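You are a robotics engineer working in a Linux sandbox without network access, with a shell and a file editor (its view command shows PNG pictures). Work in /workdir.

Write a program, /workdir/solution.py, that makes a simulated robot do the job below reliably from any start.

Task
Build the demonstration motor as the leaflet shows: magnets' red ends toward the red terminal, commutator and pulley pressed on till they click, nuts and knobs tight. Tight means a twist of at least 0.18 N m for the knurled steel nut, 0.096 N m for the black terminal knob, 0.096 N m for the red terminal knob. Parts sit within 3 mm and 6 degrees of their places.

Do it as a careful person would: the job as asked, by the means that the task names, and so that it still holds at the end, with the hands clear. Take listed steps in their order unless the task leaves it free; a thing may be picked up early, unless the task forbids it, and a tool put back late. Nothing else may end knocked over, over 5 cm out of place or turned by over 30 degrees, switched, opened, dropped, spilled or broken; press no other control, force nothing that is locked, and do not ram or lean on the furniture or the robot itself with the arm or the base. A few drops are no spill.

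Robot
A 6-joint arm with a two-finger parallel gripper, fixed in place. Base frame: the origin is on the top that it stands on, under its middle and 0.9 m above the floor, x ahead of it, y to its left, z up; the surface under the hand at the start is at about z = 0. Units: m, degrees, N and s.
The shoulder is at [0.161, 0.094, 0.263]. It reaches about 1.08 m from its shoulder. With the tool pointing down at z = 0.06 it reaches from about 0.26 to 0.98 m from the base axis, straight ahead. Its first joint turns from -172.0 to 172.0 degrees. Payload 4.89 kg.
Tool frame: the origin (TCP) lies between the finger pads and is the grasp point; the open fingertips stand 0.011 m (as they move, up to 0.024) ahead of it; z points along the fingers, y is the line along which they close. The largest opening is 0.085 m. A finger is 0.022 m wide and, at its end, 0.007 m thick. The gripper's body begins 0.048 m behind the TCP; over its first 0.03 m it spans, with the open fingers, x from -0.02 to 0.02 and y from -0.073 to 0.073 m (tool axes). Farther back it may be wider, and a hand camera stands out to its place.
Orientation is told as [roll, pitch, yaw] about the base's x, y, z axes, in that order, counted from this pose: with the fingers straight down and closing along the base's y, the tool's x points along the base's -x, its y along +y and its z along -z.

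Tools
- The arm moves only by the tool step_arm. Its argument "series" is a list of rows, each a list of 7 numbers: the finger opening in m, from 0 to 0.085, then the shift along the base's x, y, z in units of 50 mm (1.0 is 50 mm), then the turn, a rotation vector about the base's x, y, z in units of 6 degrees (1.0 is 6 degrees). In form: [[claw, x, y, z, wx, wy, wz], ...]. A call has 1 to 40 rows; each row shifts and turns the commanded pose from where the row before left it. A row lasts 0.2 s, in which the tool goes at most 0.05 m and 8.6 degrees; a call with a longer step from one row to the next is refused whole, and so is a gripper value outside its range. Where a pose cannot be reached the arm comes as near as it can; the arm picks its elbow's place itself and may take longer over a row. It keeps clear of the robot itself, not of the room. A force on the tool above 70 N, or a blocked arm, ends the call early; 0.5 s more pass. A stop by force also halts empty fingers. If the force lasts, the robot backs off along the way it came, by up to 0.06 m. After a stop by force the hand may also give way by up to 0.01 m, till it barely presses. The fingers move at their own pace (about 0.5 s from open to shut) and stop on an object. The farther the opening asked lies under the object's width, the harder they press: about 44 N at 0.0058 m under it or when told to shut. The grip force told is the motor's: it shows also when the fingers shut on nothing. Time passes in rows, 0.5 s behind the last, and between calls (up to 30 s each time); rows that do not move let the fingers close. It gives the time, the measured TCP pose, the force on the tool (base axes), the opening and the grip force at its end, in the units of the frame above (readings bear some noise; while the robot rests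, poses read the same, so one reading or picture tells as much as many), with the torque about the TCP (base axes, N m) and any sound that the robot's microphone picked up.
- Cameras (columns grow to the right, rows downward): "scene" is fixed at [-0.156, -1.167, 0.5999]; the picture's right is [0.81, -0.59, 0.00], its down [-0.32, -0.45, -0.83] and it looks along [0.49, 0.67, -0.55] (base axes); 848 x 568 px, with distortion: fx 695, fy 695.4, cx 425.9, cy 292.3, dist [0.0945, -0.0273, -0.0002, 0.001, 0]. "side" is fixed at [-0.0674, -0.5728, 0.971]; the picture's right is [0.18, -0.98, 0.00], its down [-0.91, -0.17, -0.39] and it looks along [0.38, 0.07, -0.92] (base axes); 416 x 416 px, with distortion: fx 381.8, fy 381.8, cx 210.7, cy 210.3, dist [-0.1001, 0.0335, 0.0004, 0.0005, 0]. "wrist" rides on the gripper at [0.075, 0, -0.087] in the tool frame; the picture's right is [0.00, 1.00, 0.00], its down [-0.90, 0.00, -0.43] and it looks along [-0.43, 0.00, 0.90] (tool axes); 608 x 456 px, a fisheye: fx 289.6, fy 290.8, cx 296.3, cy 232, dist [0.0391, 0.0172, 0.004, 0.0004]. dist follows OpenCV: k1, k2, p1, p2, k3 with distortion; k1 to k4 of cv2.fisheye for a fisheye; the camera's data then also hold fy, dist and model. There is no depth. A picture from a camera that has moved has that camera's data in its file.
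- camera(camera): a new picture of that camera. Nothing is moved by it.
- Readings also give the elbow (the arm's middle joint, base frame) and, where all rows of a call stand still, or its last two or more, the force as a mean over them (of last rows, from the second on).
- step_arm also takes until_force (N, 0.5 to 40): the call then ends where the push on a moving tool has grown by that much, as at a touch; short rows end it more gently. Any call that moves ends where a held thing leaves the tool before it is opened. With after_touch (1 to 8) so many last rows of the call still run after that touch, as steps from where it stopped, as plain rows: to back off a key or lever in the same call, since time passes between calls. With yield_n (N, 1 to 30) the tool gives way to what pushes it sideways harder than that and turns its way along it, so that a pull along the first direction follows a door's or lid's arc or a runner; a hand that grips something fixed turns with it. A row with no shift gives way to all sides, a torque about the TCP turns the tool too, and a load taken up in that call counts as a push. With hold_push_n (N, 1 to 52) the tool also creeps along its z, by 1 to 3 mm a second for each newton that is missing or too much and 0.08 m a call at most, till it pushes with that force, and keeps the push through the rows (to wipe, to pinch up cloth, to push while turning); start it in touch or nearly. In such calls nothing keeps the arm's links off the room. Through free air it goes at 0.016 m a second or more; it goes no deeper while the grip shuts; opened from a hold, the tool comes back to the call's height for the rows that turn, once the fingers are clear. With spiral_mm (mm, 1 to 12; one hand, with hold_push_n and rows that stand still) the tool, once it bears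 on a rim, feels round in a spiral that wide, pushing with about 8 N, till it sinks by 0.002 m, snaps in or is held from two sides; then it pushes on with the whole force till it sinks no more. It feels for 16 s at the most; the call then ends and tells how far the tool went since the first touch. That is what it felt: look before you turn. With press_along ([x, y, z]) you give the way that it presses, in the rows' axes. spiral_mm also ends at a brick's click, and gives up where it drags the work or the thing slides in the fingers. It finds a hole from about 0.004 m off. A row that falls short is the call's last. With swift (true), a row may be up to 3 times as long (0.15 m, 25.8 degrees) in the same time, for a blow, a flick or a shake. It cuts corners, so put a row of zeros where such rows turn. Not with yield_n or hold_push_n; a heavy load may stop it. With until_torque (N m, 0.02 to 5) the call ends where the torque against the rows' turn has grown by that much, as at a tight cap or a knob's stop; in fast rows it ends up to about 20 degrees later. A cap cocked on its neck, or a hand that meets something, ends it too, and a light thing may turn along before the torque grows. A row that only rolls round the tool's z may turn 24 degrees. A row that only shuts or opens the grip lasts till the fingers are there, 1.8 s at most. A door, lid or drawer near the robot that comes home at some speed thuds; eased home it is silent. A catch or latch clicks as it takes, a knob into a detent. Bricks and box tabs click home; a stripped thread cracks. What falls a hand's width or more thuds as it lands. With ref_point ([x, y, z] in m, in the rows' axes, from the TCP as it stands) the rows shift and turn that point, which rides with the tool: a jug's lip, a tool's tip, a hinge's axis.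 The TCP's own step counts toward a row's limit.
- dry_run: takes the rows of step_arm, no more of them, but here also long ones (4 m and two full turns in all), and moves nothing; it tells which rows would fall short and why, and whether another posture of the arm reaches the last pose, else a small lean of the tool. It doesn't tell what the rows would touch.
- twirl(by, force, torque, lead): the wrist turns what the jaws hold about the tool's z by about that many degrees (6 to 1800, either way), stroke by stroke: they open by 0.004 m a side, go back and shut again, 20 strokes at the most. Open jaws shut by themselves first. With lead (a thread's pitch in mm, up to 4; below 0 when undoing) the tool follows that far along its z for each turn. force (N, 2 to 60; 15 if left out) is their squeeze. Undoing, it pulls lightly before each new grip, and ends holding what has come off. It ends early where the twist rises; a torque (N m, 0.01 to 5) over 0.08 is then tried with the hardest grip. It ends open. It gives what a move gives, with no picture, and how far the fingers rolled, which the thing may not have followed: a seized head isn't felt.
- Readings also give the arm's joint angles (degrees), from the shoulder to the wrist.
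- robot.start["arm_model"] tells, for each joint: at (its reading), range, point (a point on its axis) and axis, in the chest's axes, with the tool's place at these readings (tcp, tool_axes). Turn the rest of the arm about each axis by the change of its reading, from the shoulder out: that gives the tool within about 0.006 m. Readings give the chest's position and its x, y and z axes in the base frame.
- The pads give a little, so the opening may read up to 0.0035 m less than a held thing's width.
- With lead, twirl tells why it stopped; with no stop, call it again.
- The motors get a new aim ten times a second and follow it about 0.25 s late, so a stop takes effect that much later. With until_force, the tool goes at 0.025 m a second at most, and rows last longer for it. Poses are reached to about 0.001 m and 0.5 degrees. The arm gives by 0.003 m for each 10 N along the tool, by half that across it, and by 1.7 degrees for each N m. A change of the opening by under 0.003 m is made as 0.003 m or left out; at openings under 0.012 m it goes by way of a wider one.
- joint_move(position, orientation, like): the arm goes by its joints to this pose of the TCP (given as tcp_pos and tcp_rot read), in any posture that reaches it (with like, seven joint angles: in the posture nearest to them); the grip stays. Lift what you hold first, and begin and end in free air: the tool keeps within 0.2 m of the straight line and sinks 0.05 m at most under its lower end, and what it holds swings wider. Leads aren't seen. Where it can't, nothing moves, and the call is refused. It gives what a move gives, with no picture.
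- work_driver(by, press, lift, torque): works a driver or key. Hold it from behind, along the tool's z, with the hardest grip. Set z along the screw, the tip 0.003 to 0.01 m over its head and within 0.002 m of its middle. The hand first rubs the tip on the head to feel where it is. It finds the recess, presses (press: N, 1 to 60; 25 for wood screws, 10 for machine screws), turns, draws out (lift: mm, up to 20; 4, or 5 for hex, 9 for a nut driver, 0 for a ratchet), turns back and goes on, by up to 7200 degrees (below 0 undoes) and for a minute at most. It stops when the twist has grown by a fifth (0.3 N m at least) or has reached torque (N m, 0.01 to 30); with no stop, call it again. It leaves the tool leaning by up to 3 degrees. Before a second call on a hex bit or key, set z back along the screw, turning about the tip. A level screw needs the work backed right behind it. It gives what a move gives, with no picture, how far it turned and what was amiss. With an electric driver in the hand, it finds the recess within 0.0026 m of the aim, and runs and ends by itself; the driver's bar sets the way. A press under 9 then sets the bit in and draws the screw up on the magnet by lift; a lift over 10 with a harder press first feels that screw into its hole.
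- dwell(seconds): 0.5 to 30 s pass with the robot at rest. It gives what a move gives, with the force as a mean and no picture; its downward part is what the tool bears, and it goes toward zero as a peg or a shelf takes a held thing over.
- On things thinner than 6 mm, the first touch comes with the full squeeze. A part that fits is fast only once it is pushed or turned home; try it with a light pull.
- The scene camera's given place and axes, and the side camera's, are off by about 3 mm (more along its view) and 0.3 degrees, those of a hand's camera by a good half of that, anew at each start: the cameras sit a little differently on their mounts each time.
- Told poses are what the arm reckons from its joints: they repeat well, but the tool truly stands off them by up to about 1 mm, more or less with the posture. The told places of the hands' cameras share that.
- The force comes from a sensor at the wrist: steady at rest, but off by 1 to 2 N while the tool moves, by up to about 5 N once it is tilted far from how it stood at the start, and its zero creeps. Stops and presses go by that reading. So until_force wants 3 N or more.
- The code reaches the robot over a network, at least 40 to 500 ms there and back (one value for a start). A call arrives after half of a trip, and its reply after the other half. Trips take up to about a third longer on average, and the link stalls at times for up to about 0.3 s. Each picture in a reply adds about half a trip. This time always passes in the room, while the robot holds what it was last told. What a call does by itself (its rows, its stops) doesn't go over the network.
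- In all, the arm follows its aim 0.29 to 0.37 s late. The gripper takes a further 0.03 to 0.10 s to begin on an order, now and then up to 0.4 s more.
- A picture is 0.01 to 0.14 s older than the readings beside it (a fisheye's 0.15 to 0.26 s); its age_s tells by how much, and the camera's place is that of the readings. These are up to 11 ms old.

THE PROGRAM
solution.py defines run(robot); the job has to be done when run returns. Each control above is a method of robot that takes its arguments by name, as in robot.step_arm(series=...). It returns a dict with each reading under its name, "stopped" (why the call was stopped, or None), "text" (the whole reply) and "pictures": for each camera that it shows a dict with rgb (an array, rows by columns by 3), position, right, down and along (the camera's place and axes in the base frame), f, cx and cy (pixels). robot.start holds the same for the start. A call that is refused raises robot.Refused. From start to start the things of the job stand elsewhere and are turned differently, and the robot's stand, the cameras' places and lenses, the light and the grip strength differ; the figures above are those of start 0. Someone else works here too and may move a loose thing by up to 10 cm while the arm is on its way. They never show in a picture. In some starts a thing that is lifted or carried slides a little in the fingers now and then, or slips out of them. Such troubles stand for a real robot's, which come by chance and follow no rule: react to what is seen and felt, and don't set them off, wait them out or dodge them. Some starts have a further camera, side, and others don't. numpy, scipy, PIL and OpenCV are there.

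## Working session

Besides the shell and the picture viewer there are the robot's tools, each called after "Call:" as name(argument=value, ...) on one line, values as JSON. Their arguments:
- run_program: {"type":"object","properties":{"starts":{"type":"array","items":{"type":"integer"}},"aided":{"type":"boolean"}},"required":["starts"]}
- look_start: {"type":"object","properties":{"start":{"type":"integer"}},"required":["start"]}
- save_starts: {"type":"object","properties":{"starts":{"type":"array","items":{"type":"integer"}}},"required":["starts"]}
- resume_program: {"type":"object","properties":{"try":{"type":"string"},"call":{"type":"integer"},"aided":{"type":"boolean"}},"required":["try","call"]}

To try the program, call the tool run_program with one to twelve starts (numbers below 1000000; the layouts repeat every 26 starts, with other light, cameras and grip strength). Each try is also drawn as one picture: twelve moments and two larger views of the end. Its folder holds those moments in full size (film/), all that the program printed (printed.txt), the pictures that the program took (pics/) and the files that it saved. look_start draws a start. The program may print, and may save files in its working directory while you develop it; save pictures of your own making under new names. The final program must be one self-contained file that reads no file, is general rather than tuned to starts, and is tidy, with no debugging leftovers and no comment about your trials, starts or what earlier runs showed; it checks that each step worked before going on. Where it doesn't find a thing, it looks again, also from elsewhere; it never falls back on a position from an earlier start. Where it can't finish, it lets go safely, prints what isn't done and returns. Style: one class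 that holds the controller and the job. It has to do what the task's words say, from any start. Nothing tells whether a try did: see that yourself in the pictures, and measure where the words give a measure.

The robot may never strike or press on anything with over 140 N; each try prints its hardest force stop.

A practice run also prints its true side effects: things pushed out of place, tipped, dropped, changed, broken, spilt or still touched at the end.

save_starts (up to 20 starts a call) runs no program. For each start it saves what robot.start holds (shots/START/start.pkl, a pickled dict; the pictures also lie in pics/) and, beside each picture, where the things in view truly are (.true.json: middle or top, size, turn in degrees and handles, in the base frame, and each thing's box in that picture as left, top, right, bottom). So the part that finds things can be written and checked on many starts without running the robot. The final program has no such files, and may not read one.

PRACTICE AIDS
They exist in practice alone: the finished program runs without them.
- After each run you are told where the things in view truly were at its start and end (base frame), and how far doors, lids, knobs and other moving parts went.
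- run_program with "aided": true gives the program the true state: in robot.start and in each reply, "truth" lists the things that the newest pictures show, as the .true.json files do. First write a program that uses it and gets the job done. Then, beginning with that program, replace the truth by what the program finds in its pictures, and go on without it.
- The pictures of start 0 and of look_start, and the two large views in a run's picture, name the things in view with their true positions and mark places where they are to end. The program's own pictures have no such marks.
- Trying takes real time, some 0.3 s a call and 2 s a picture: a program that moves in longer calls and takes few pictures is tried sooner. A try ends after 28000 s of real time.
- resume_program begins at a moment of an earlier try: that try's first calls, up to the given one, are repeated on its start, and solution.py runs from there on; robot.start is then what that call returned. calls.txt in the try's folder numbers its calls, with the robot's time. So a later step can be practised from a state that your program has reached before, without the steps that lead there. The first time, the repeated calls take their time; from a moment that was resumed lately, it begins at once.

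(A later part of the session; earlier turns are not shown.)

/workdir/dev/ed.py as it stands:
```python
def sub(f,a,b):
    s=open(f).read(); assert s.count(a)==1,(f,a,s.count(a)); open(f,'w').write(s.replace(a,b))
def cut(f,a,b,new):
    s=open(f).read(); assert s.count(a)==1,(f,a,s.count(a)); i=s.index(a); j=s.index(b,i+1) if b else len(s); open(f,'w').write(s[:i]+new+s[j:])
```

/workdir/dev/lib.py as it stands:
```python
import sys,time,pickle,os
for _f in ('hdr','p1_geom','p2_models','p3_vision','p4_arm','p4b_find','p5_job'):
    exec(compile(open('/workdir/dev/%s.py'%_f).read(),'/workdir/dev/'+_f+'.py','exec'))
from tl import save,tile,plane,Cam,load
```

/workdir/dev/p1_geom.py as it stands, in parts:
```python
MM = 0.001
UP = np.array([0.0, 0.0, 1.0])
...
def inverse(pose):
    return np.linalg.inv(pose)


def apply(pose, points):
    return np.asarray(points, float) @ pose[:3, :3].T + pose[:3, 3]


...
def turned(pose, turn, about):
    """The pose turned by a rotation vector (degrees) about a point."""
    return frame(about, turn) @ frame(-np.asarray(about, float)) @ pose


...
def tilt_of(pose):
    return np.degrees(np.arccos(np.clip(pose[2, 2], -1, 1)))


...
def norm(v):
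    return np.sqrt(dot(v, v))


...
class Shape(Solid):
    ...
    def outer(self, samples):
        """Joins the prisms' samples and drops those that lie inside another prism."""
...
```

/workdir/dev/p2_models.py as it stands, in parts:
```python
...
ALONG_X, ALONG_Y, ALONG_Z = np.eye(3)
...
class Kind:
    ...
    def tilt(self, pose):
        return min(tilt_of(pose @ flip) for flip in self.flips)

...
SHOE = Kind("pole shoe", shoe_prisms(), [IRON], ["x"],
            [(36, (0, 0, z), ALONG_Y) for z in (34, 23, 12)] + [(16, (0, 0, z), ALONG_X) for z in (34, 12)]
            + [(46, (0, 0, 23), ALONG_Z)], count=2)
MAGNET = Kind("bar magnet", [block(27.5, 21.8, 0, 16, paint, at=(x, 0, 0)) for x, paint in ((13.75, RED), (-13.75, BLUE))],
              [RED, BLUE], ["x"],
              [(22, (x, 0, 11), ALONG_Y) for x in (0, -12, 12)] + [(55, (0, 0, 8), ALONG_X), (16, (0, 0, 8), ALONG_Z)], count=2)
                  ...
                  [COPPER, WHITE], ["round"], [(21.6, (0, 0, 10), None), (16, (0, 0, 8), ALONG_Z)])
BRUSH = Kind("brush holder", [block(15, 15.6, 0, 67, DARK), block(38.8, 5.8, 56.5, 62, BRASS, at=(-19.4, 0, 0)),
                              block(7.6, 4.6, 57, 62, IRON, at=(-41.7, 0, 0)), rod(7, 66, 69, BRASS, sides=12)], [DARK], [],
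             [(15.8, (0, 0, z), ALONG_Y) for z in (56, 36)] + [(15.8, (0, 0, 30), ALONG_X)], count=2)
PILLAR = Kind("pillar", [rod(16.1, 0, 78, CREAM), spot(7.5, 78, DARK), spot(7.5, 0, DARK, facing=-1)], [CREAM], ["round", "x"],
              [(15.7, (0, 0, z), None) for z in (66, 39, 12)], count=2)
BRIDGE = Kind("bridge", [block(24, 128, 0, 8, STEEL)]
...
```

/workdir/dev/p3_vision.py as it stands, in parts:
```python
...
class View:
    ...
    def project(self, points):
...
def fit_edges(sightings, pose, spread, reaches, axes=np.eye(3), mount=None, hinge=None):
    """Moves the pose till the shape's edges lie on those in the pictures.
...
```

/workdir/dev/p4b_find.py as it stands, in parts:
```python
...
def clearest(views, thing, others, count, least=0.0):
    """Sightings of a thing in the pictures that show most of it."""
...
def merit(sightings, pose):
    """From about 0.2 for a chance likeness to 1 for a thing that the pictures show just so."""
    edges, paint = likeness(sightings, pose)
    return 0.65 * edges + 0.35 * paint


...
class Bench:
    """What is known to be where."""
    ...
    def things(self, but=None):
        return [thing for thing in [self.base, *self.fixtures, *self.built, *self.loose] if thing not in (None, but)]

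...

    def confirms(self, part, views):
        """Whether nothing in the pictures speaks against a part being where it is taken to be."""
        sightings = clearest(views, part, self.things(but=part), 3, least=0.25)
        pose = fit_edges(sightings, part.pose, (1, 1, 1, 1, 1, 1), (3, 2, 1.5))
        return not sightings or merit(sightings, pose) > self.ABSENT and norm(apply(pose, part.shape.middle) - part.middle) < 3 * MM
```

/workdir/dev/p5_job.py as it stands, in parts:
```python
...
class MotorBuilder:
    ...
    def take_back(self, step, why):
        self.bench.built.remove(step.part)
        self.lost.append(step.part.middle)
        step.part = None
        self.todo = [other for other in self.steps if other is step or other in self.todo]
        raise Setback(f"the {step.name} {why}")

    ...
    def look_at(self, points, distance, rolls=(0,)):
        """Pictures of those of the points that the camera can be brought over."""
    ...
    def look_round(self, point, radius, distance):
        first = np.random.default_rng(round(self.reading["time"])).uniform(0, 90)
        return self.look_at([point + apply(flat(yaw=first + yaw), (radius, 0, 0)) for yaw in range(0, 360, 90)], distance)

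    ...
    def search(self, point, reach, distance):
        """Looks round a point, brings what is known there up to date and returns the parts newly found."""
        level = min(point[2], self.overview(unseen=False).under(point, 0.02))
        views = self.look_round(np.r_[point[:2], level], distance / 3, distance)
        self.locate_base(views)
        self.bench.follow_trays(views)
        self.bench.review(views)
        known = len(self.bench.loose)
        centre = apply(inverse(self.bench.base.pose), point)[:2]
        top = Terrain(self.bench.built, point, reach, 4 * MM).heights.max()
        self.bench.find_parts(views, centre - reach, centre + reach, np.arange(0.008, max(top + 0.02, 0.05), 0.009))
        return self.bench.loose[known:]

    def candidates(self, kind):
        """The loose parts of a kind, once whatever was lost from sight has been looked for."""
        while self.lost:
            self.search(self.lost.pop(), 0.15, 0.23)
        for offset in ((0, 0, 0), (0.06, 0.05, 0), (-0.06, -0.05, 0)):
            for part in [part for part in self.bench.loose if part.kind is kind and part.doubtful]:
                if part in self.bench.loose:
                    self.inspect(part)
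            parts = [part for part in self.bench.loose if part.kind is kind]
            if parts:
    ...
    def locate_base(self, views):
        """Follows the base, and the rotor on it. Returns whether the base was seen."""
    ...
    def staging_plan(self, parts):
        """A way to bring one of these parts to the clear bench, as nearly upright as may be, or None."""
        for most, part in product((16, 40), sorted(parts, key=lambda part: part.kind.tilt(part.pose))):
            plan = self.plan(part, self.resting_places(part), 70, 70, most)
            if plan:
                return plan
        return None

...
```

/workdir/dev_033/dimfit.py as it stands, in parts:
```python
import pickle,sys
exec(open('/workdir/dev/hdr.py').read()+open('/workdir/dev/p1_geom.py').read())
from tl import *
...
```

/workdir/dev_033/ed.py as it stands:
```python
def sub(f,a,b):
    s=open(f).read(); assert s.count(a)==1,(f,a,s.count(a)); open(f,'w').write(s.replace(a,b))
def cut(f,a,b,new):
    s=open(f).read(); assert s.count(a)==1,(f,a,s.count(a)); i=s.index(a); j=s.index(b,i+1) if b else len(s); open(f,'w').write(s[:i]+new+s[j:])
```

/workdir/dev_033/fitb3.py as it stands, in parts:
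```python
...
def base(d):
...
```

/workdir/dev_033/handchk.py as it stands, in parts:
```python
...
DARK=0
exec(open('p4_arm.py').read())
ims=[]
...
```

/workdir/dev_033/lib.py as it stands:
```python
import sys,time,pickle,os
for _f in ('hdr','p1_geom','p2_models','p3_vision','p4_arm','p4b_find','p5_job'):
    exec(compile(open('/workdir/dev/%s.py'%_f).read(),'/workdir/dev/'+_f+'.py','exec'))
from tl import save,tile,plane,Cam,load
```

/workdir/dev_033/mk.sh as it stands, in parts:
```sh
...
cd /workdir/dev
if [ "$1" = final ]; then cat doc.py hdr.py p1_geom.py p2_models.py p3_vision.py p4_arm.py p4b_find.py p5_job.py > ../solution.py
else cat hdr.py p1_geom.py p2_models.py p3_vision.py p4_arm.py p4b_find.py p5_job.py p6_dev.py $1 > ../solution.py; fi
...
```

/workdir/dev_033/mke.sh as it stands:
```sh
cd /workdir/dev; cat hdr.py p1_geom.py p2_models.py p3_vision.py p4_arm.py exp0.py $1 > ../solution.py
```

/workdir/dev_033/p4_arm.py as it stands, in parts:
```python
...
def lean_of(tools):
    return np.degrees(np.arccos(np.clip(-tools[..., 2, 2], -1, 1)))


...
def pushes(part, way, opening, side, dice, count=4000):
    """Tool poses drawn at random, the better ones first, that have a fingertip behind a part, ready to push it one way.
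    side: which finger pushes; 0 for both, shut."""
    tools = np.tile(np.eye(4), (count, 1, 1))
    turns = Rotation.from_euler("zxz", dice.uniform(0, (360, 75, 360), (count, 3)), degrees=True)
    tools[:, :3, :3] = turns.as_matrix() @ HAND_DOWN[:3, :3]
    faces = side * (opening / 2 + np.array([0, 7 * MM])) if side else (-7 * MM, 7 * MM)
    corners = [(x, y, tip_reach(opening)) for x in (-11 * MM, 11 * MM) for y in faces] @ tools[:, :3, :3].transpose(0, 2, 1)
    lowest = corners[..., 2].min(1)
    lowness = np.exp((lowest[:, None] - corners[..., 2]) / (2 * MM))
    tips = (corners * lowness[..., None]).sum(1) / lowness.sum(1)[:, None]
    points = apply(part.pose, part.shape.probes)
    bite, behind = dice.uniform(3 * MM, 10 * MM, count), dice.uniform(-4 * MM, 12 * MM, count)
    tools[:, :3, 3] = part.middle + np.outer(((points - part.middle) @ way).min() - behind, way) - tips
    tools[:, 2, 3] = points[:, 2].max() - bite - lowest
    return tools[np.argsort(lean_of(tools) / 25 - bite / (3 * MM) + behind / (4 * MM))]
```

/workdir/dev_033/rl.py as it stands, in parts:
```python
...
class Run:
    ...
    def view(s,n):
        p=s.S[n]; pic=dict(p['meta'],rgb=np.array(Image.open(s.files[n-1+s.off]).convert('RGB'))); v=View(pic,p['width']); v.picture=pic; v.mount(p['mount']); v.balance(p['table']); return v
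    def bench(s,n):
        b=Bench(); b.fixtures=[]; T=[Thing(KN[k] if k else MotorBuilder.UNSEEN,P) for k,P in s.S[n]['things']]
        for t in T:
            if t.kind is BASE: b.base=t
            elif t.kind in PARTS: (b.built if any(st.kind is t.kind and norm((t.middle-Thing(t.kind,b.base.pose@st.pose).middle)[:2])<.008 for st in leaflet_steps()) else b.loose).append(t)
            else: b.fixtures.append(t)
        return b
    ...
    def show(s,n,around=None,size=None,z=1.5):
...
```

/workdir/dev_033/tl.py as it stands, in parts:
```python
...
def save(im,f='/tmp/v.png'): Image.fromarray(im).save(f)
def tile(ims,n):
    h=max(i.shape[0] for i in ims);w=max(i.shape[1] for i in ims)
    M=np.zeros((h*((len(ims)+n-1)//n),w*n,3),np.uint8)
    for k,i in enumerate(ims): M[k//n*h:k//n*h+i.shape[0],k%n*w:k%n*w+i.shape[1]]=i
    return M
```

View /tmp/v.png

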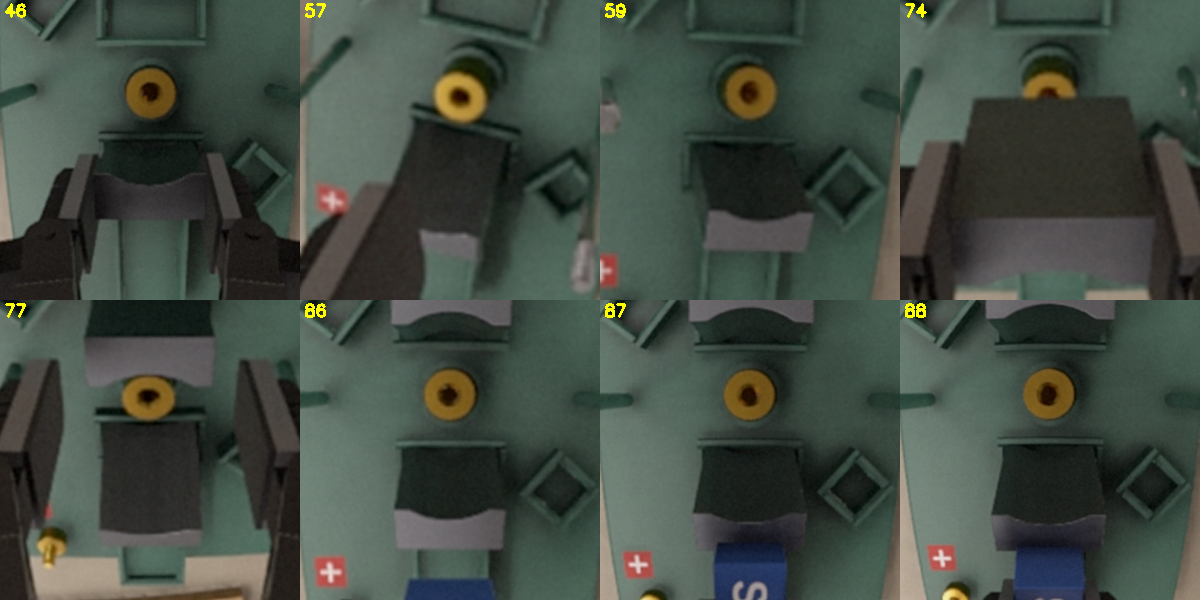

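```bash
cd /workdir/dev; cat > t27.py <<'E'
from rl import *
r=Run('034_start12'); ims=[]
for n in (47,52,57,58,59,60,77,86):
    b=r.bench(n); P=apply(b.base.pose,np.array([30,0,45])*MM); v=r.view(n)
    ims.append(r.show(n,P,300,300/(0.09/norm(P-v.eye)*290)))
    sh=[t for t in b.built if t.kind is SHOE][0]; sg=clearest([v],sh,b.things(but=sh),1,least=.1)
    if sg:
        out=[]
        for tl in (0,4,8,12,16):
            p=turned(sh.pose,b.base.pose[:3,1]*tl,apply(sh.pose,(0.008,0,0))); p=fit_edges(sg,p,(1,1,1,1,1,1),(3,2,1.5)); out.append("%.2f"%merit(sg,p))
        print(n,out)
save(tile(ims,4))
E
python3 t27.py
```

```text
47 ['0.58', '0.37', '0.19', '0.14', '0.11']
57 ['0.42', '0.44', '0.41', '0.48', '0.58']
58 ['0.42', '0.45', '0.44', '0.47', '0.61']
59 ['-0.07', '-0.01', '0.03', '0.10', '0.35']
60 ['-0.11', '-0.05', '-0.00', '0.07', '0.37']
77 ['0.54', '0.54', '0.56', '0.58', '0.74']
86 ['-0.17', '-0.09', '-0.05', '0.03', '0.37']
```

View /tmp/v.png

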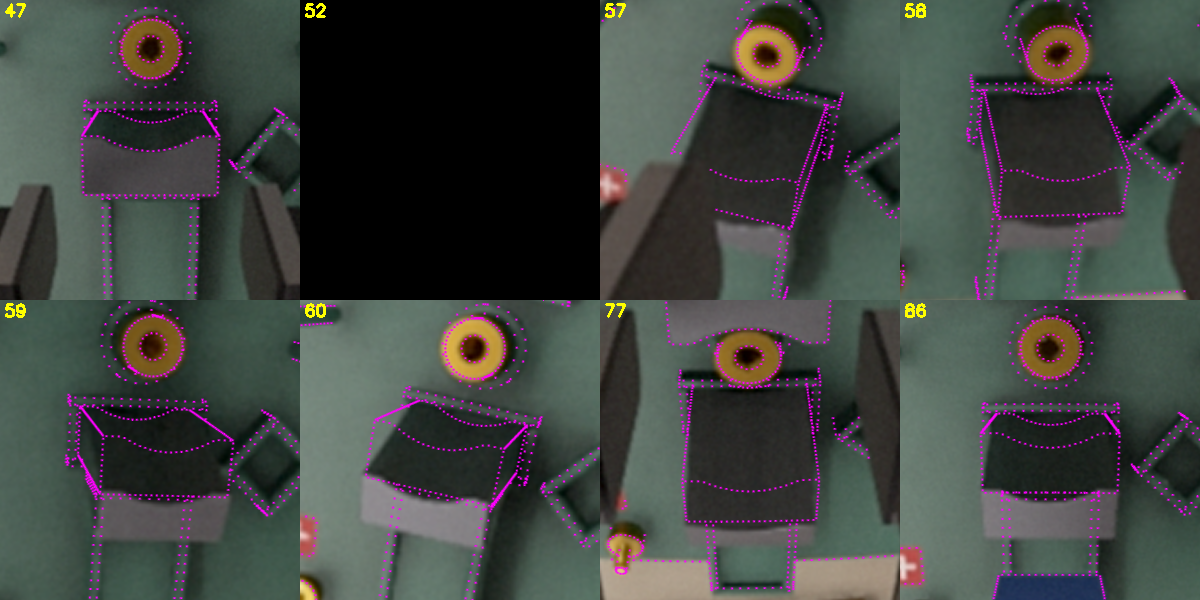

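```bash
cd /workdir/dev; cat > t28.py <<'E'
from rl import *
import re
from collections import defaultdict
res=defaultdict(list)
for name in sys.argv[1:]:
    r=Run(name); ns=sorted(r.S); groups=[]; cur=[]
    for n in ns:
        if r.S[n]['who'][0]=='look_round':
            cur.append(n)
            if len(cur)==4: groups.append(cur); cur=[]
        else: cur=[]
    for g in groups:
        b=r.bench(g[-1]); V=[r.view(n) for n in g]
        if not b.base or not any(norm((v.eye-b.base.middle)[:2])<.2 for v in V): continue
        for t in b.built:
            sg=clearest(V,t,b.things(but=t),3,least=.25)
            if not sg: continue
            p=fit_edges(sg,t.pose,(1,1,1,1,1,1),(3,2,1.5)); m=merit(sg,p); d=norm(apply(p,t.shape.middle)-t.middle)*1000
            res[t.kind.name].append(m)
            if m<.33 or d>3: print(name,g[0],t.kind.name,(apply(inverse(b.base.pose),t.middle)*1000).round(),len(sg),"%.2f %.1f"%(m,d))
for k,v in res.items(): print(k,len(v),np.percentile(v,[0,5,25,50]))
E
python3 t28.py 034_start12 034_start1 > /tmp/a.txt & python3 t28.py 034_start7 034_start20 > /tmp/b.txt; wait; cat /tmp/a.txt /tmp/b.txt
```

```text
034_start12 57 pole shoe [30.  0. 43.] 3 0.09 0.9
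034_start12 61 pole shoe [30.  0. 43.] 3 0.03 0.4
034_start12 80 pole shoe [30.  0. 43.] 3 0.22 1.1
034_start12 146 pole shoe [30.  0. 43.] 2 0.28 0.5
034_start12 152 pole shoe [30.  0. 43.] 3 0.21 0.5
034_start12 168 pole shoe [30.  0. 43.] 3 0.32 0.3
034_start12 180 pole shoe [30.  0. 43.] 3 0.29 0.8
034_start12 184 pole shoe [30.  0. 43.] 3 0.32 1.3
034_start12 190 pole shoe [30.  0. 43.] 1 0.17 0.3
034_start12 207 pole shoe [30.  0. 43.] 2 -0.02 1.0
034_start12 211 pole shoe [30.  0. 43.] 1 0.26 0.7
034_start12 237 pole shoe [30.  0. 43.] 3 0.22 0.9
034_start12 241 pole shoe [30.  0. 43.] 3 0.31 0.2
034_start12 264 pole shoe [30.  0. 43.] 3 0.23 0.8
034_start12 275 pole shoe [30.  0. 43.] 3 0.11 0.7
034_start12 304 pole shoe [30.  0. 43.] 3 0.19 0.5
034_start12 322 pole shoe [30. -0. 43.] 3 0.28 0.7
034_start12 342 pole shoe [30. -0. 43.] 1 0.14 0.2
034_start12 349 pole shoe [30. -0. 43.] 1 0.12 0.3
034_start12 360 pillar [  0. -52.  59.] 2 0.19 0.8
034_start12 373 pole shoe [30. -0. 43.] 2 0.12 0.6
034_start12 384 pole shoe [30. -0. 43.] 2 -0.12 1.2
034_start1 75 pole shoe [30. -0. 43.] 3 0.32 0.4
034_start1 211 pole shoe [30.  0. 43.] 1 0.07 0.1
034_start1 335 pillar [  0. -52.  59.] 1 0.28 0.3
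034_start1 339 pillar [ -0. -52.  59.] 2 0.19 0.1
034_start1 367 pillar [ -0. -52.  59.] 2 0.28 0.1
034_start1 381 pillar [ -0. -52.  59.] 1 0.30 0.4
034_start1 405 pillar [-0. 52. 59.] 1 0.10 0.2
bearing cup 18 [0.48 0.53 0.61 0.65]
pole shoe 102 [-0.12  0.11  0.38  0.57]
bar magnet 72 [0.68 0.78 0.81 0.84]
rotor 37 [0.46 0.49 0.57 0.61]
commutator 23 [0.36 0.52 0.57 0.62]
brush holder 56 [0.52 0.63 0.66 0.68]
pillar 34 [0.1  0.19 0.39 0.51]
bridge 13 [0.72 0.72 0.75 0.83]
flanged bush 11 [0.44 0.51 0.61 0.68]
knurled nut 18 [0.69 0.75 0.77 0.79]
pulley 5 [0.68 0.68 0.71 0.75]
red knob 2 [0.72 0.72 0.73 0.74]
034_start7 182 pole shoe [-30.   0.  43.] 1 0.17 0.4
034_start7 225 pole shoe [-30.  -0.  43.] 1 0.17 0.9
034_start7 277 bearing cup [ 0.  0. 30.] 1 -0.00 0.5
034_start7 303 bearing cup [ 0.  0. 30.] 1 0.05 0.1
034_start7 320 bearing cup [ 0.  0. 30.] 1 0.04 0.5
034_start7 320 pole shoe [-30.  -0.  43.] 1 0.33 0.2
034_start7 324 pole shoe [-30.  -0.  43.] 1 0.10 0.3
034_start7 359 pole shoe [-30.  -0.  43.] 1 0.24 0.9
034_start7 372 pole shoe [-30.  -0.  43.] 1 0.18 0.5
034_start7 376 pole shoe [-30.  -0.  43.] 1 0.20 0.4
034_start7 402 pole shoe [-30.  -0.  43.] 1 0.12 0.4
034_start7 433 bearing cup [ 0.  0. 30.] 1 0.02 0.0
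034_start7 476 bearing cup [ 0. -0. 30.] 1 -0.02 0.3
034_start20 41 bearing cup [-0.  0. 30.] 3 0.06 0.8
bearing cup 15 [-0.02 -0.01  0.04  0.5 ]
pole shoe 102 [0.1  0.2  0.44 0.58]
bar magnet 78 [0.67 0.76 0.8  0.82]
rotor 46 [0.48 0.5  0.55 0.58]
commutator 36 [0.51 0.54 0.6  0.64]
brush holder 40 [0.59 0.67 0.71 0.72]
pillar 24 [0.45 0.47 0.66 0.73]
```

```bash
cd /workdir/dev; python3 - <<'E'
from ed import *
sub('p4b_find.py','''    def confirms(self, part, views):''','''    def confirms(self, part, views, least=ABSENT):''')
sub('p4b_find.py','''merit(sightings, pose) > self.ABSENT and norm(''','''merit(sightings, pose) > least and norm(''')
sub('p5_job.py','''        views = self.look_round(np.r_[point[:2], level], distance / 3, distance)
        self.locate_base(views)
''','''        views = self.look_round(np.r_[point[:2], level], distance / 3, distance)
        near_base = self.locate_base(views)
''')
sub('p5_job.py','''0.05), 0.009))
        return self.bench.loose[known:]
''','''0.05), 0.009))
        if near_base:
            self.check_pockets(views)
        return self.bench.loose[known:]

    def check_pockets(self, views):
        """A falling part may have knocked one of those that only stand in a pocket."""
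        for step in self.steps:
            if step.part and step.kind in (SHOE, MAGNET, BRUSH) and not self.bench.confirms(step.part, views, Bench.DOUBTFUL):
                if not self.bench.confirms(step.part, self.look_at([step.part.middle], 0.17, (-60, 0, 60))):
                    self.take_back(step, "has been knocked out of its place")
''')
E
grep -n "==" ../runs/034_start7/log.txt | awk -F't' '{print}' | sed -n '/t10[0-9][0-9]/,/t13[0-9][0-9]/p' | head -30; grep -n "==" ../runs/034_start20/log.txt | sed -n '/t6[0-9][0-9] /,/t11[0-9][0-9]/p' | head -40
```

```text
701:== t1022 [2123 s real, cpu 168] moving the brush holder to where it can be taken better
733:== t1079 [2224 s real, cpu 172] DROP second brush holder row 11/15 at [-26.7 -31.7 148.2]
758:== t1113 [2292 s real, cpu 186] pushing the brush holder into the open
763:== t1133 [2318 s real, cpu 186] no way found to take the brush holder to its place
777:== t1150 [2355 s real, cpu 198] pushing the brush holder into the open
782:== t1174 [2381 s real, cpu 198] no way found to take the brush holder to its place
796:== t1190 [2419 s real, cpu 206] pushing the brush holder into the open
801:== t1211 [2445 s real, cpu 206] no way found to take the brush holder to its place
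815:== t1227 [2477 s real, cpu 213] pushing the brush holder into the open
820:== t1245 [2496 s real, cpu 213] no way found to take the brush holder to its place
834:== t1259 [2527 s real, cpu 223] pushing the brush holder into the open
840:== t1280 [2554 s real, cpu 223] no way found to take the brush holder to its place
841:== t1280 [2554 s real, cpu 223] FAILED second brush holder
851:== t1304 [2603 s real, cpu 234] DROP first pillar row 3/14 at [137.2 127.3  83.4]
446:== t646 [1326 s real, cpu 139] commutator: done
455:== t662 [1360 s real, cpu 141] DROP first brush holder row 19/23 at [ 27.   31.2 136.8]
504:== t739 [1534 s real, cpu 161] first brush holder: done
507:== t739 [1536 s real, cpu 162] pushing the brush holder into the open
512:== t753 [1559 s real, cpu 163] no way found to take the brush holder to its place
531:== t769 [1636 s real, cpu 205] pushing the brush holder into the open
537:== t813 [1695 s real, cpu 205] no way found to take the brush holder to its place
554:== t831 [1763 s real, cpu 237] pushing the brush holder into the open
560:== t874 [1822 s real, cpu 237] no way found to take the brush holder to its place
577:== t891 [1897 s real, cpu 275] no way found to take the brush holder to its place
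592:== t934 [1995 s real, cpu 299] no way found to take the brush holder to its place
606:== t971 [2059 s real, cpu 309] pushing the brush holder into the open
611:== t994 [2089 s real, cpu 309] no way found to take the brush holder to its place
625:== t1014 [2132 s real, cpu 318] pushing the brush holder into the open
630:== t1034 [2159 s real, cpu 319] no way found to take the brush holder to its place
631:== t1034 [2159 s real, cpu 319] FAILED second brush holder
640:== t1055 [2199 s real, cpu 324] DROP first pillar row 12/14 at [  0.3  52.1 180.4]
669:== t1093 [2311 s real, cpu 356] first pillar: done
677:== t1125 [2336 s real, cpu 358] DROP second pillar row 9/16 at [ 56.7 -16.9 147.5]
```

```bash
cd /workdir/dev; sed -n 733,841p ../runs/034_start7/log.txt | grep -v "look_at/travel" | cut -c1-200
```

```text
== t1079 [2224 s real, cpu 172] DROP second brush holder row 11/15 at [-26.7 -31.7 148.2]
   pic 199 look_round/look_at/look
   pic 200 look_round/look_at/look
   pic 201 look_round/look_at/look
   pic 202 look_round/look_at/look
   base True [-0.7 -0.  -0.2] -0.05 like 0.72
     guess brush holder [-80. -90.  27.] tilt 90 score 0.80
   find_parts missing [] cpu 5
   pic 203 look_round/look_at/look
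   pic 204 look_round/look_at/look
   pic 205 look_round/look_at/look
   pic 206 look_round/look_at/look
   base True [0.1 0.3 0.4] 0.08 like 0.68
     guess brush holder [-80. -90.  27.] tilt 90 score 0.80
   find_parts missing [] cpu 3
   plan brush holder [-80.1 -89.8  27.1] tilt 90 None cpu 0.1
   plan brush holder [-80.1 -89.8  27.1] tilt 90 None cpu 0.1
== t1113 [2292 s real, cpu 186] pushing the brush holder into the open
  #528 t1125 nudge/travel  n27 tcp [-117.4  -90.7  134.5] F[-0.3 -0.5 -0.1] Tz0.01 w0.0 j7 162
  #529 t1129 nudge/feel {'until_force': 5} n15 tcp [-121.9  -89.6   69.3] F[-0.5 -0.1  0.3] Tz0.01 w0.0 j7 162
  #530 t1131 nudge/feel {'until_force': 5} n5 tcp [-98.7 -90.6  69.1] F[-0.5 -0.2  0.1] Tz-0.01 w0.0 j7 162
  #531 t1133 nudge/feel {'until_force': 15} n8 tcp [-95.8 -91.3 104.2] F[-0.9 -0.7 -0.2] Tz-0.01 w0.0 j7 162
== t1133 [2318 s real, cpu 186] no way found to take the brush holder to its place
   pic 207 look_round/look_at/look
   pic 208 look_round/look_at/look
   pic 209 look_round/look_at/look
   pic 210 look_round/look_at/look
   base True [-0.1 -0.1 -0. ] -0.07 like 0.67
     guess brush holder [-59. -88.  27.] tilt 90 score 0.79
   find_parts missing [] cpu 4
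   plan brush holder [-59.1 -88.4  27. ] tilt 90 None cpu 0.1
   plan brush holder [-59.1 -88.4  27. ] tilt 90 None cpu 0.1
== t1150 [2355 s real, cpu 198] pushing the brush holder into the open
  #540 t1166 nudge/travel  n24 tcp [-84.2 -45.6 135.3] F[-0.1  0.6  1.6] Tz0.12 w70.3 j7 108
  #541 t1170 nudge/feel {'until_force': 5} n14 tcp [-59.7 -66.3  89.8] F[0.3 1.3 1.7] Tz0.17 w70.3 j7 103
  #542 t1172 nudge/feel {'until_force': 5} n3 tcp [-56.6 -80.3  89.5] F[0.3 0.8 1.1] Tz0.12 w70.3 j7 101
  #543 t1174 nudge/feel {'until_force': 15} n8 tcp [-80.1 -60.2 104.5] F[-0.3  0.3  1.1] Tz0.13 w70.3 j7 105
== t1174 [2381 s real, cpu 198] no way found to take the brush holder to its place
   pic 211 look_round/look_at/look
   pic 212 look_round/look_at/look
   pic 213 look_round/look_at/look
   pic 214 look_round/look_at/look
   base True [ 0.1 -0.1  0. ] 0.02 like 0.67
     guess brush holder [-60. -90.  27.] tilt 90 score 0.77
   find_parts missing [] cpu 4
   plan brush holder [-60.3 -89.6  26.7] tilt 90 None cpu 0.1
   plan brush holder [-60.3 -89.6  26.7] tilt 90 None cpu 0.1
== t1190 [2419 s real, cpu 206] pushing the brush holder into the open
  #552 t1203 nudge/travel  n23 tcp [-110.7  -47.5  119.3] F[-0.3 -0.1  1.7] Tz0.09 w0.0 j7 117
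  #553 t1207 nudge/feel {'until_force': 5} n15 tcp [-87.4 -66.8  70.2] F[-0.2  0.4  1.8] Tz0.11 w0.0 j7 112
  #554 t1209 nudge/feel {'until_force': 5} n3 tcp [-80.8 -77.4  69.4] F[-0.1  1.1  2. ] Tz0.17 w0.0 j7 110
  #555 t1211 nudge/feel {'until_force': 15} n8 tcp [-103.5  -58.4   88.3] F[-0.8  0.4  1.2] Tz0.16 w0.0 j7 114
== t1211 [2445 s real, cpu 206] no way found to take the brush holder to its place
   pic 215 look_round/look_at/look
   pic 216 look_round/look_at/look
   pic 217 look_round/look_at/look
   pic 218 look_round/look_at/look
   base True [ 0.   0.1 -0.2] 0.03 like 0.69
     guess brush holder [-60. -90.  27.] tilt 90 score 0.75
   find_parts missing [] cpu 2
   plan brush holder [-60.5 -89.7  26.7] tilt 90 None cpu 0.1
   plan brush holder [-60.5 -89.7  26.7] tilt 90 None cpu 0.1
== t1227 [2477 s real, cpu 213] pushing the brush holder into the open
  #564 t1237 nudge/travel  n17 tcp [-69.4 -69.5 134.3] F[-0.4 -0.9  0.2] Tz-0.03 w0.0 j7 -50
  #565 t1241 nudge/feel {'until_force': 5} n14 tcp [-74.1 -74.1  69.9] F[-0.3 -0.3  0.8] Tz0.01 w0.0 j7 -51
  #566 t1243 nudge/feel {'until_force': 5} n3 tcp [-67.9 -86.8  69.7] F[ 0.2 -0.7 -0.1] Tz-0.01 w0.0 j7 -52
  #567 t1245 nudge/feel {'until_force': 15} n7 tcp [-63.6 -81.9 104.3] F[-0.7 -0.7  0. ] Tz-0.05 w0.0 j7 -52
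== t1245 [2496 s real, cpu 213] no way found to take the brush holder to its place
   pic 219 look_round/look_at/look
   pic 220 look_round/look_at/look
   pic 221 look_round/look_at/look
   pic 222 look_round/look_at/look
   base True [ 0.  -0.2 -0. ] -0.01 like 0.69
     guess brush holder [-60. -90.  27.] tilt 90 score 0.80
   find_parts missing [] cpu 5
   plan brush holder [-60.4 -90.1  27.2] tilt 90 None cpu 0.1
   plan brush holder [-60.4 -90.1  27.2] tilt 90 None cpu 0.1
== t1259 [2527 s real, cpu 223] pushing the brush holder into the open
   dry None
  #577 t1273 nudge/travel  n19 tcp [-109.3  -39.2  109.7] F[-0.4  0.5  1.7] Tz0.15 w0.0 j7 -47
  #578 t1276 nudge/feel {'until_force': 5} n13 tcp [-88.7 -62.7  64.1] F[-0.3  0.3  1.6] Tz0.13 w0.0 j7 -54
  #579 t1278 nudge/feel {'until_force': 5} n3 tcp [-81.4 -74.6  65.1] F[0.4 0.3 1.4] Tz0.05 w0.0 j7 -57
  #580 t1280 nudge/feel {'until_force': 15} n8 tcp [-101.5  -50.9   79.8] F[-0.4 -0.4  1.5] Tz0.05 w0.0 j7 -50
== t1280 [2554 s real, cpu 223] no way found to take the brush holder to its place
== t1280 [2554 s real, cpu 223] FAILED second brush holder
```

```bash
cd /workdir/dev; sed -n 455,631p ../runs/034_start20/log.txt | grep -v "look_at/travel" | grep -v "insert\|release\|follow\| base " | cut -c1-200
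```

```text
== t662 [1360 s real, cpu 141] DROP first brush holder row 19/23 at [ 27.   31.2 136.8]
   pic 122 look_round/look_at/look
   pic 123 look_round/look_at/look
   pic 124 look_round/look_at/look
   pic 125 look_round/look_at/look
     guess brush holder [ 2. 45. 54.] tilt 98 score 0.73
   find_parts missing [] cpu 7
   pic 126 look_round/look_at/look
   pic 127 look_round/look_at/look
   pic 128 look_round/look_at/look
   pic 129 look_round/look_at/look
     guess brush holder [ 2. 45. 54.] tilt 98 score 0.72
   find_parts missing [] cpu 7
   plan brush holder [210.8 108.3  44.9] tilt 0 cost 4.0 w16 gap 12 lean 8/8 leeway 0.076 cpu 0.3
  #317 t711 pick/travel  n8 tcp [185.3 110.2 144.5] F[ 0.2 -0.6 -0.8] Tz-0.02 w27.5 j7 14
   pic 130 pick/look
  #319 t715 pick/feel {'until_force': 6} n13 tcp [189.3 109.2  79.8] F[-0.6 -0.1 -0.6] Tz-0.02 w27.5 j7 14
  #320 t716 pick/set_fingers  n2 tcp [189.3 109.3  79.8] F[-0.1  0.1 -0.7] Tz-0.01 w16.0 j7 14
   pic 131 pick/look
   pic 135 stands/look
   confirms brush holder True 1 0.77 [-0.3  0.   0.1] at [37.3 44.4 20. ]
== t739 [1534 s real, cpu 161] first brush holder: done
   plan brush holder [ 1.5 44.7 52.7] tilt 98 None cpu 0.2
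   plan brush holder [ 1.5 44.7 52.7] tilt 98 None cpu 0.2
== t739 [1536 s real, cpu 162] pushing the brush holder into the open
  #335 t745 nudge/travel  n14 tcp [-63.   26.1 149.1] F[-1.3 -0.4  0. ] Tz0.11 w0.0 j7 101
  #336 t748 nudge/feel {'until_force': 5} n14 tcp [-42.6  24.   92. ] F[-1.3 -0.6 -0.5] Tz0.11 w0.0 j7 100
  #337 t750 nudge/feel {'until_force': 5} n6 tcp [-20.5  36.   91.9] F[-1.4 -0.6 -0.2] Tz0.11 w0.0 j7 101
  #338 t753 nudge/feel {'until_force': 15} n8 tcp [-41.2  39.3 119.7] F[-1.1 -0.6 -0.5] Tz0.08 w0.0 j7 102
== t753 [1559 s real, cpu 163] no way found to take the brush holder to its place
   pic 136 look_round/look_at/look
   pic 137 look_round/look_at/look
   pic 138 look_round/look_at/look
   pic 139 look_round/look_at/look
     guess brush holder [ 1. 49. 48.] tilt 95 score 0.67
     guess brush holder [23. 35. 46.] tilt 95 score 0.49
     guess brush holder [ 1. 49. 48.] tilt 95 score 0.67
     guess brush holder [ 1. 49. 48.] tilt 95 score 0.67
     guess brush holder [30. 34. 28.] tilt 90 score 0.38
     guess brush holder [26. 30. 56.] tilt 0 score 0.71
   find_parts missing [] cpu 39
   plan brush holder [ 1.5 49.3 48.3] tilt 95 None cpu 0.2
   plan brush holder [ 1.5 49.3 48.3] tilt 95 None cpu 0.2
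== t769 [1636 s real, cpu 205] pushing the brush holder into the open
   dry None
  #348 t805 nudge/travel  n23 tcp [-58.   56.8 134.8] F[-0.5  1.   0.1] Tz0.13 w0.0 j7 131
  #349 t809 nudge/feel {'until_force': 5} n14 tcp [-39.   33.9  87. ] F[-0.5  1.   0.5] Tz0.14 w0.0 j7 126
  #350 t810 nudge/feel {'until_force': 5} n5 tcp [-23.   48.6  86.7] F[-1.1  1.  -0.1] Tz0.22 w0.0 j7 127
  #351 t813 nudge/feel {'until_force': 15} n7 tcp [-43.   72.8 103.8] F[-0.9  1.3 -0.2] Tz0.18 w0.0 j7 132
== t813 [1695 s real, cpu 205] no way found to take the brush holder to its place
   dry None
   pic 140 look_round/look_at/look
   pic 141 look_round/look_at/look
   pic 142 look_round/look_at/look
   pic 143 look_round/look_at/look
     guess brush holder [24. 35. 47.] tilt 94 score 0.61
     guess brush holder [23. 36. 48.] tilt 95 score 0.58
     guess brush holder [ 1. 50. 48.] tilt 94 score 0.70
   find_parts missing [] cpu 28
   plan brush holder [ 0.7 50.5 48.2] tilt 94 None cpu 0.1
   plan brush holder [ 0.7 50.5 48.2] tilt 94 None cpu 0.1
== t831 [1763 s real, cpu 237] pushing the brush holder into the open
   dry None
  #362 t866 nudge/travel  n17 tcp [-52.3  59.1 136.7] F[-0.2  1.9 -0.1] Tz0.14 w0.0 j7 -35
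  #363 t869 nudge/feel {'until_force': 5} n14 tcp [-37.8  33.3  87.3] F[-0.1  1.7 -0.3] Tz0.13 w0.0 j7 -40
  #364 t871 nudge/feel {'until_force': 5} n5 tcp [-22.4  49.5  87.2] F[-0.1  1.8  0. ] Tz0.13 w0.0 j7 -39
  #365 t874 nudge/feel {'until_force': 15} n8 tcp [-36.1  75.2 106.6] F[ 0.3  1.2 -0.3] Tz0.03 w0.0 j7 -34
== t874 [1822 s real, cpu 237] no way found to take the brush holder to its place
   dry None
   pic 144 look_round/look_at/look
   pic 145 look_round/look_at/look
   pic 146 look_round/look_at/look
   pic 147 look_round/look_at/look
     guess brush holder [ 1. 51. 48.] tilt 98 score 0.55
     guess brush holder [23. 39. 55.] tilt 180 score 0.41
     guess brush holder [-0. 51. 48.] tilt 93 score 0.68
   find_parts missing [] cpu 35
   plan brush holder [-0.  50.7 47.8] tilt 93 None cpu 0.1
   plan brush holder [-0.  50.7 47.8] tilt 93 None cpu 0.1
== t891 [1897 s real, cpu 275] no way found to take the brush holder to its place
   pic 148 look_round/look_at/look
   pic 149 look_round/look_at/look
   pic 150 look_round/look_at/look
   pic 151 look_round/look_at/look
     guess brush holder [ 2. 49. 48.] tilt 95 score 0.56
     guess brush holder [ 0. 51. 48.] tilt 94 score 0.71
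   find_parts missing [] cpu 19
   plan brush holder [ 0.3 50.5 47.6] tilt 94 None cpu 0.2
   plan brush holder [ 0.3 50.5 47.6] tilt 94 None cpu 0.2
== t934 [1995 s real, cpu 299] no way found to take the brush holder to its place
   pic 152 look_round/look_at/look
   pic 153 look_round/look_at/look
   pic 154 look_round/look_at/look
   pic 155 look_round/look_at/look
     guess brush holder [ 0. 51. 48.] tilt 93 score 0.70
   find_parts missing [] cpu 7
   plan brush holder [ 0.1 50.7 48.2] tilt 93 None cpu 0.1
   plan brush holder [ 0.1 50.7 48.2] tilt 93 None cpu 0.1
== t971 [2059 s real, cpu 309] pushing the brush holder into the open
  #391 t986 nudge/travel  n24 tcp [-10.4  48.3 151.8] F[ 0.5  2.2 -0.4] Tz0.14 w70.0 j7 161
  #392 t990 nudge/feel {'until_force': 5} n13 tcp [ -6.5  19.9 102.4] F[ 0.7  3.  -0.6] Tz0.18 w70.0 j7 157
  #393 t992 nudge/feel {'until_force': 5} n5 tcp [ 10.2  35.9 102. ] F[ 0.5  2.4 -0.6] Tz0.17 w70.0 j7 158
  #394 t994 nudge/feel {'until_force': 15} n7 tcp [  5.2  64.8 121.7] F[ 0.9  3.  -0.8] Tz0.15 w70.0 j7 161
== t994 [2089 s real, cpu 309] no way found to take the brush holder to its place
   pic 156 look_round/look_at/look
   pic 157 look_round/look_at/look
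   pic 158 look_round/look_at/look
   pic 159 look_round/look_at/look
     guess brush holder [-6. 56. 28.] tilt 90 score 0.75
   find_parts missing [] cpu 4
   plan brush holder [-5.8 56.1 28.5] tilt 90 None cpu 0.1
   plan brush holder [-5.8 56.1 28.5] tilt 90 None cpu 0.1
== t1014 [2132 s real, cpu 318] pushing the brush holder into the open
  #403 t1027 nudge/travel  n19 tcp [-60.9  77.3 121.4] F[-2.2 -0.3  0.2] Tz0.26 w70.0 j7 -90
  #404 t1030 nudge/feel {'until_force': 5} n14 tcp [-32.4  70.6  71.4] F[-2.4 -0.2 -0.1] Tz0.27 w70.0 j7 -92
  #405 t1032 nudge/feel {'until_force': 5} n3 tcp [-18.4  66.6  72.1] F[-2.1 -0.1 -0.3] Tz0.23 w70.0 j7 -92
  #406 t1034 nudge/feel {'until_force': 15} n8 tcp [-47.9  74.5  90.7] F[-1.7 -0.6 -0.1] Tz0.21 w70.0 j7 -91
== t1034 [2159 s real, cpu 319] no way found to take the brush holder to its place
== t1034 [2159 s real, cpu 319] FAILED second brush holder
```

```bash
cd /workdir/dev; cat > t27.py <<'E'
from rl import *
ims=[]
for name,ns,c in (('034_start7',(203,205,207,219),(-70,-80,25)),('034_start20',(126,128,157,159),(0,50,35))):
  r=Run(name)
  for n in ns:
    b=r.bench(n+3); P=apply(b.base.pose,np.array(c)*MM); v=r.view(n)
    z=300/(0.16/norm(P-v.eye)*290); lo=v.project(P)-150/z
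    im=cv2.warpAffine((255*(v.picture['rgb']/255.)**.75).astype(np.uint8),np.array([[z,0,-lo[0]*z],[0,z,-lo[1]*z]]),(300,300),flags=cv2.INTER_CUBIC); cv2.putText(im,str(n),(4,16),0,.55,(255,255,0),2); ims.append(im)
save(tile(ims,4))
E
python3 t27.py
```

```text
(no output)
```

View /tmp/v.png

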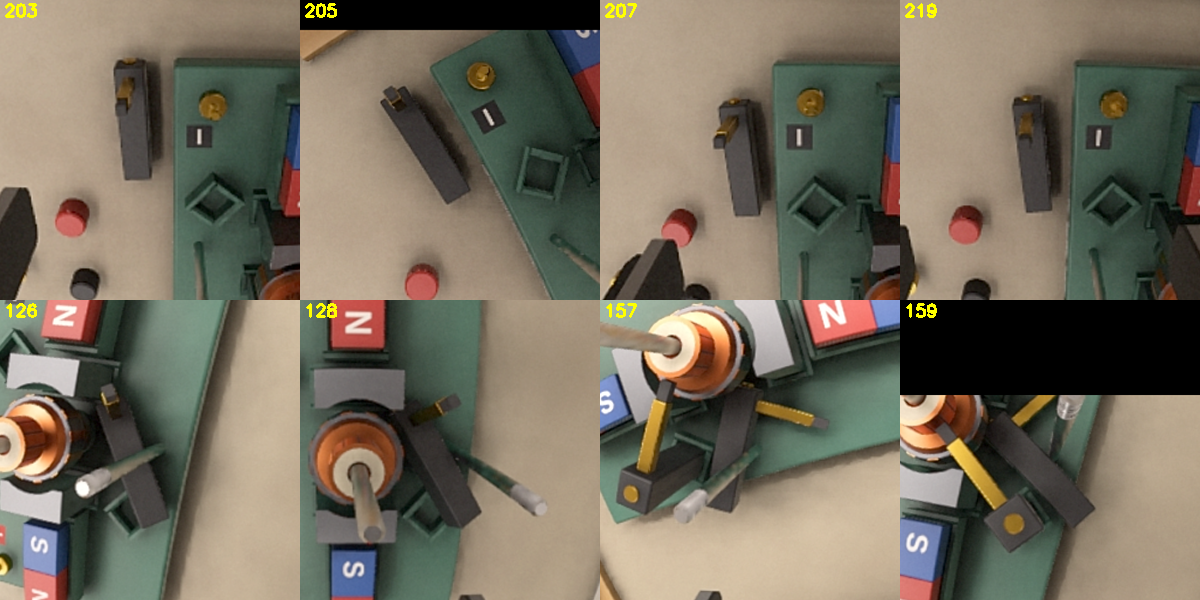

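```bash
cd /workdir/dev; python3 - <<'E'
from ed import *
sub('p2_models.py' if 'BRUSH = Kind' in open('p2_models.py').read() else 'p1_geom.py','''             [(15.8, (0, 0, z), ALONG_Y) for z in (56, 36)] + [(15.8, (0, 0, 30), ALONG_X)], count=2)''',
'''             [(15.8, (0, 0, z), ALONG_Y) for z in (56, 36)] + [(15.8, (0, 0, 30), ALONG_X)]
             + [(15.8, (0, 0, 10), line) for line in (ALONG_Y, ALONG_X)] + [(69, (0, 0, 34.5), ALONG_Z), (5.8, (-28, 0, 59), ALONG_Y)],
             count=2)''')
sub('p4_arm.py','''    points = apply(part.pose, part.shape.probes)
    bite, behind''','''    centre, points = apply(part.pose, part.kind.weight), apply(part.pose, part.shape.probes)
    points = points[np.abs((points - centre) @ np.cross(UP, way)) < 12 * MM]
    bite, behind''')
sub('p4_arm.py','''part.middle + np.outer(((points - part.middle) @ way).min() - behind, way) - tips''','''centre + np.outer(((points - centre) @ way).min() - behind, way) - tips''')
E
cat lib.py | head -20; cat tdrop.py; cat > t29.py <<'E'
from rl import *
import time
for name,ns in (('034_start7',(206,210,222)),('034_start20',(129,139,159))):
  r=Run(name)
  for n in ns:
    M=r.M(n); parts=[p for p in M.bench.loose if p.kind is BRUSH and BRUSH.tilt(p.pose)>5]; t=time.time()
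    p=M.staging_plan(parts)
    print(name,n,apply(inverse(M.bench.base.pose),parts[0].middle)*1000,p and "cost %.1f w %.0f gap %.0f lean %.0f/%.0f goal tilt %.0f"%(p.cost,p.width*1000,p.gap*1000,lean_of(p.part.pose@p.grasp),lean_of(p.goal@p.hold),tilt_of(p.goal)), p and p.grasp[:3,3]*1000,"%.1f"%(time.time()-t))
E
python3 t29.py
```

```text
import sys,time,pickle,os
for _f in ('hdr','p1_geom','p2_models','p3_vision','p4_arm','p4b_find','p5_job'):
    exec(compile(open('/workdir/dev/%s.py'%_f).read(),'/workdir/dev/'+_f+'.py','exec'))
from tl import save,tile,plane,Cam,load
from rl import *
def cases(run,seed,per):
    r=Run(run); dice=np.random.default_rng(seed); out=[]
    for k,st in enumerate(leaflet_steps()):
        if 'second' in st.name and st.kind is not BRUSH or st.name=='first brush holder' or st.kind is RED_KNOB: continue
        for _ in range(per):
            M=r.M(16); b=M.bench; b.loose=[]
            for s in M.steps[:k]: M.record(s); s.part.pose=shifted(s.part.pose,-UP*s.thread)
            kind=st.kind
            def free(P):
                p=apply(P,kind.shape.probes); q=apply(inverse(b.base.pose),apply(P,kind.weight))
                return all(t.depth_of(p).max()<0 and (Thing(kind,P).depth_of(apply(t.pose,t.shape.faces['point'])).max()<0) for t in [b.base]+b.built) and abs(q[0])<.112 and abs(q[1])<.065
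            for _ in range(400):
                rest=kind.rests[dice.integers(len(kind.rests))]
                if kind.shape.high[2]>.06 and abs(rest[2,2])>.9: continue
                P=b.base.pose@flat(dice.uniform(-.11,.11),dice.uniform(-.065,.065),.0203,dice.uniform(0,360))@rest
                if free(P): break
            else: continue
            d=apply(flat(yaw=dice.uniform(0,360)),(.001,0,0))
            for _ in range(dice.integers(0,25)):
                if free(shifted(P,d)): P=shifted(P,d)
            out.append((run,k,P))
    return out
def setup(run,k,P):
    M=Run(run).M(16); b=M.bench
    for s in M.steps[:k+1]:
        b.loose.remove(next(t for t in b.loose if t.kind is s.kind)) if any(t.kind is s.kind for t in b.loose) else 0
    for s in M.steps[:k]: M.record(s); s.part.pose=shifted(s.part.pose,-UP*s.thread)
    part=Thing(M.steps[k].kind,P); b.loose.append(part); return M,part
if __name__=='__main__':
    C=cases(sys.argv[1],int(sys.argv[2]),int(sys.argv[3])); res=[]
    for run,k,P in C:
        M,part=setup(run,k,P); t0=time.time(); p=M.staging_plan([part]); res.append((run,k,P,p and p.cost))
    pickle.dump(res,open('/tmp/drop_%s.pkl'%sys.argv[1],'wb'))
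    for k in sorted({c[1] for c in res}): print(leaflet_steps()[k].name,[c[3] and round(c[3]) for c in res if c[1]==k])
034_start7 206 [-80.09 -89.78  27.09] cost 13.1 w 6 gap 12 lean 22/68 goal tilt 0 [-40.53   0.    64.19] 3.4
034_start7 210 [-59.09 -88.36  26.96] cost 12.4 w 6 gap 12 lean 22/68 goal tilt 0 [-40.53   0.    64.19] 0.6
034_start7 222 [-60.4  -90.06  27.17] cost 12.8 w 6 gap 12 lean 22/68 goal tilt 0 [-40.53   0.    64.19] 0.6
034_start20 129 [ 1.73 44.94 53.56] cost 8.5 w 16 gap 12 lean 20/8 goal tilt 90 [-20.16   0.    -1.73] 1.7
034_start20 139 [ 1.5  49.27 48.32] cost 14.1 w 6 gap 12 lean 38/0 goal tilt 90 [-49.56   0.    50.  ] 1.6
034_start20 159 [-5.77 56.07 28.49] None None 0.4
```

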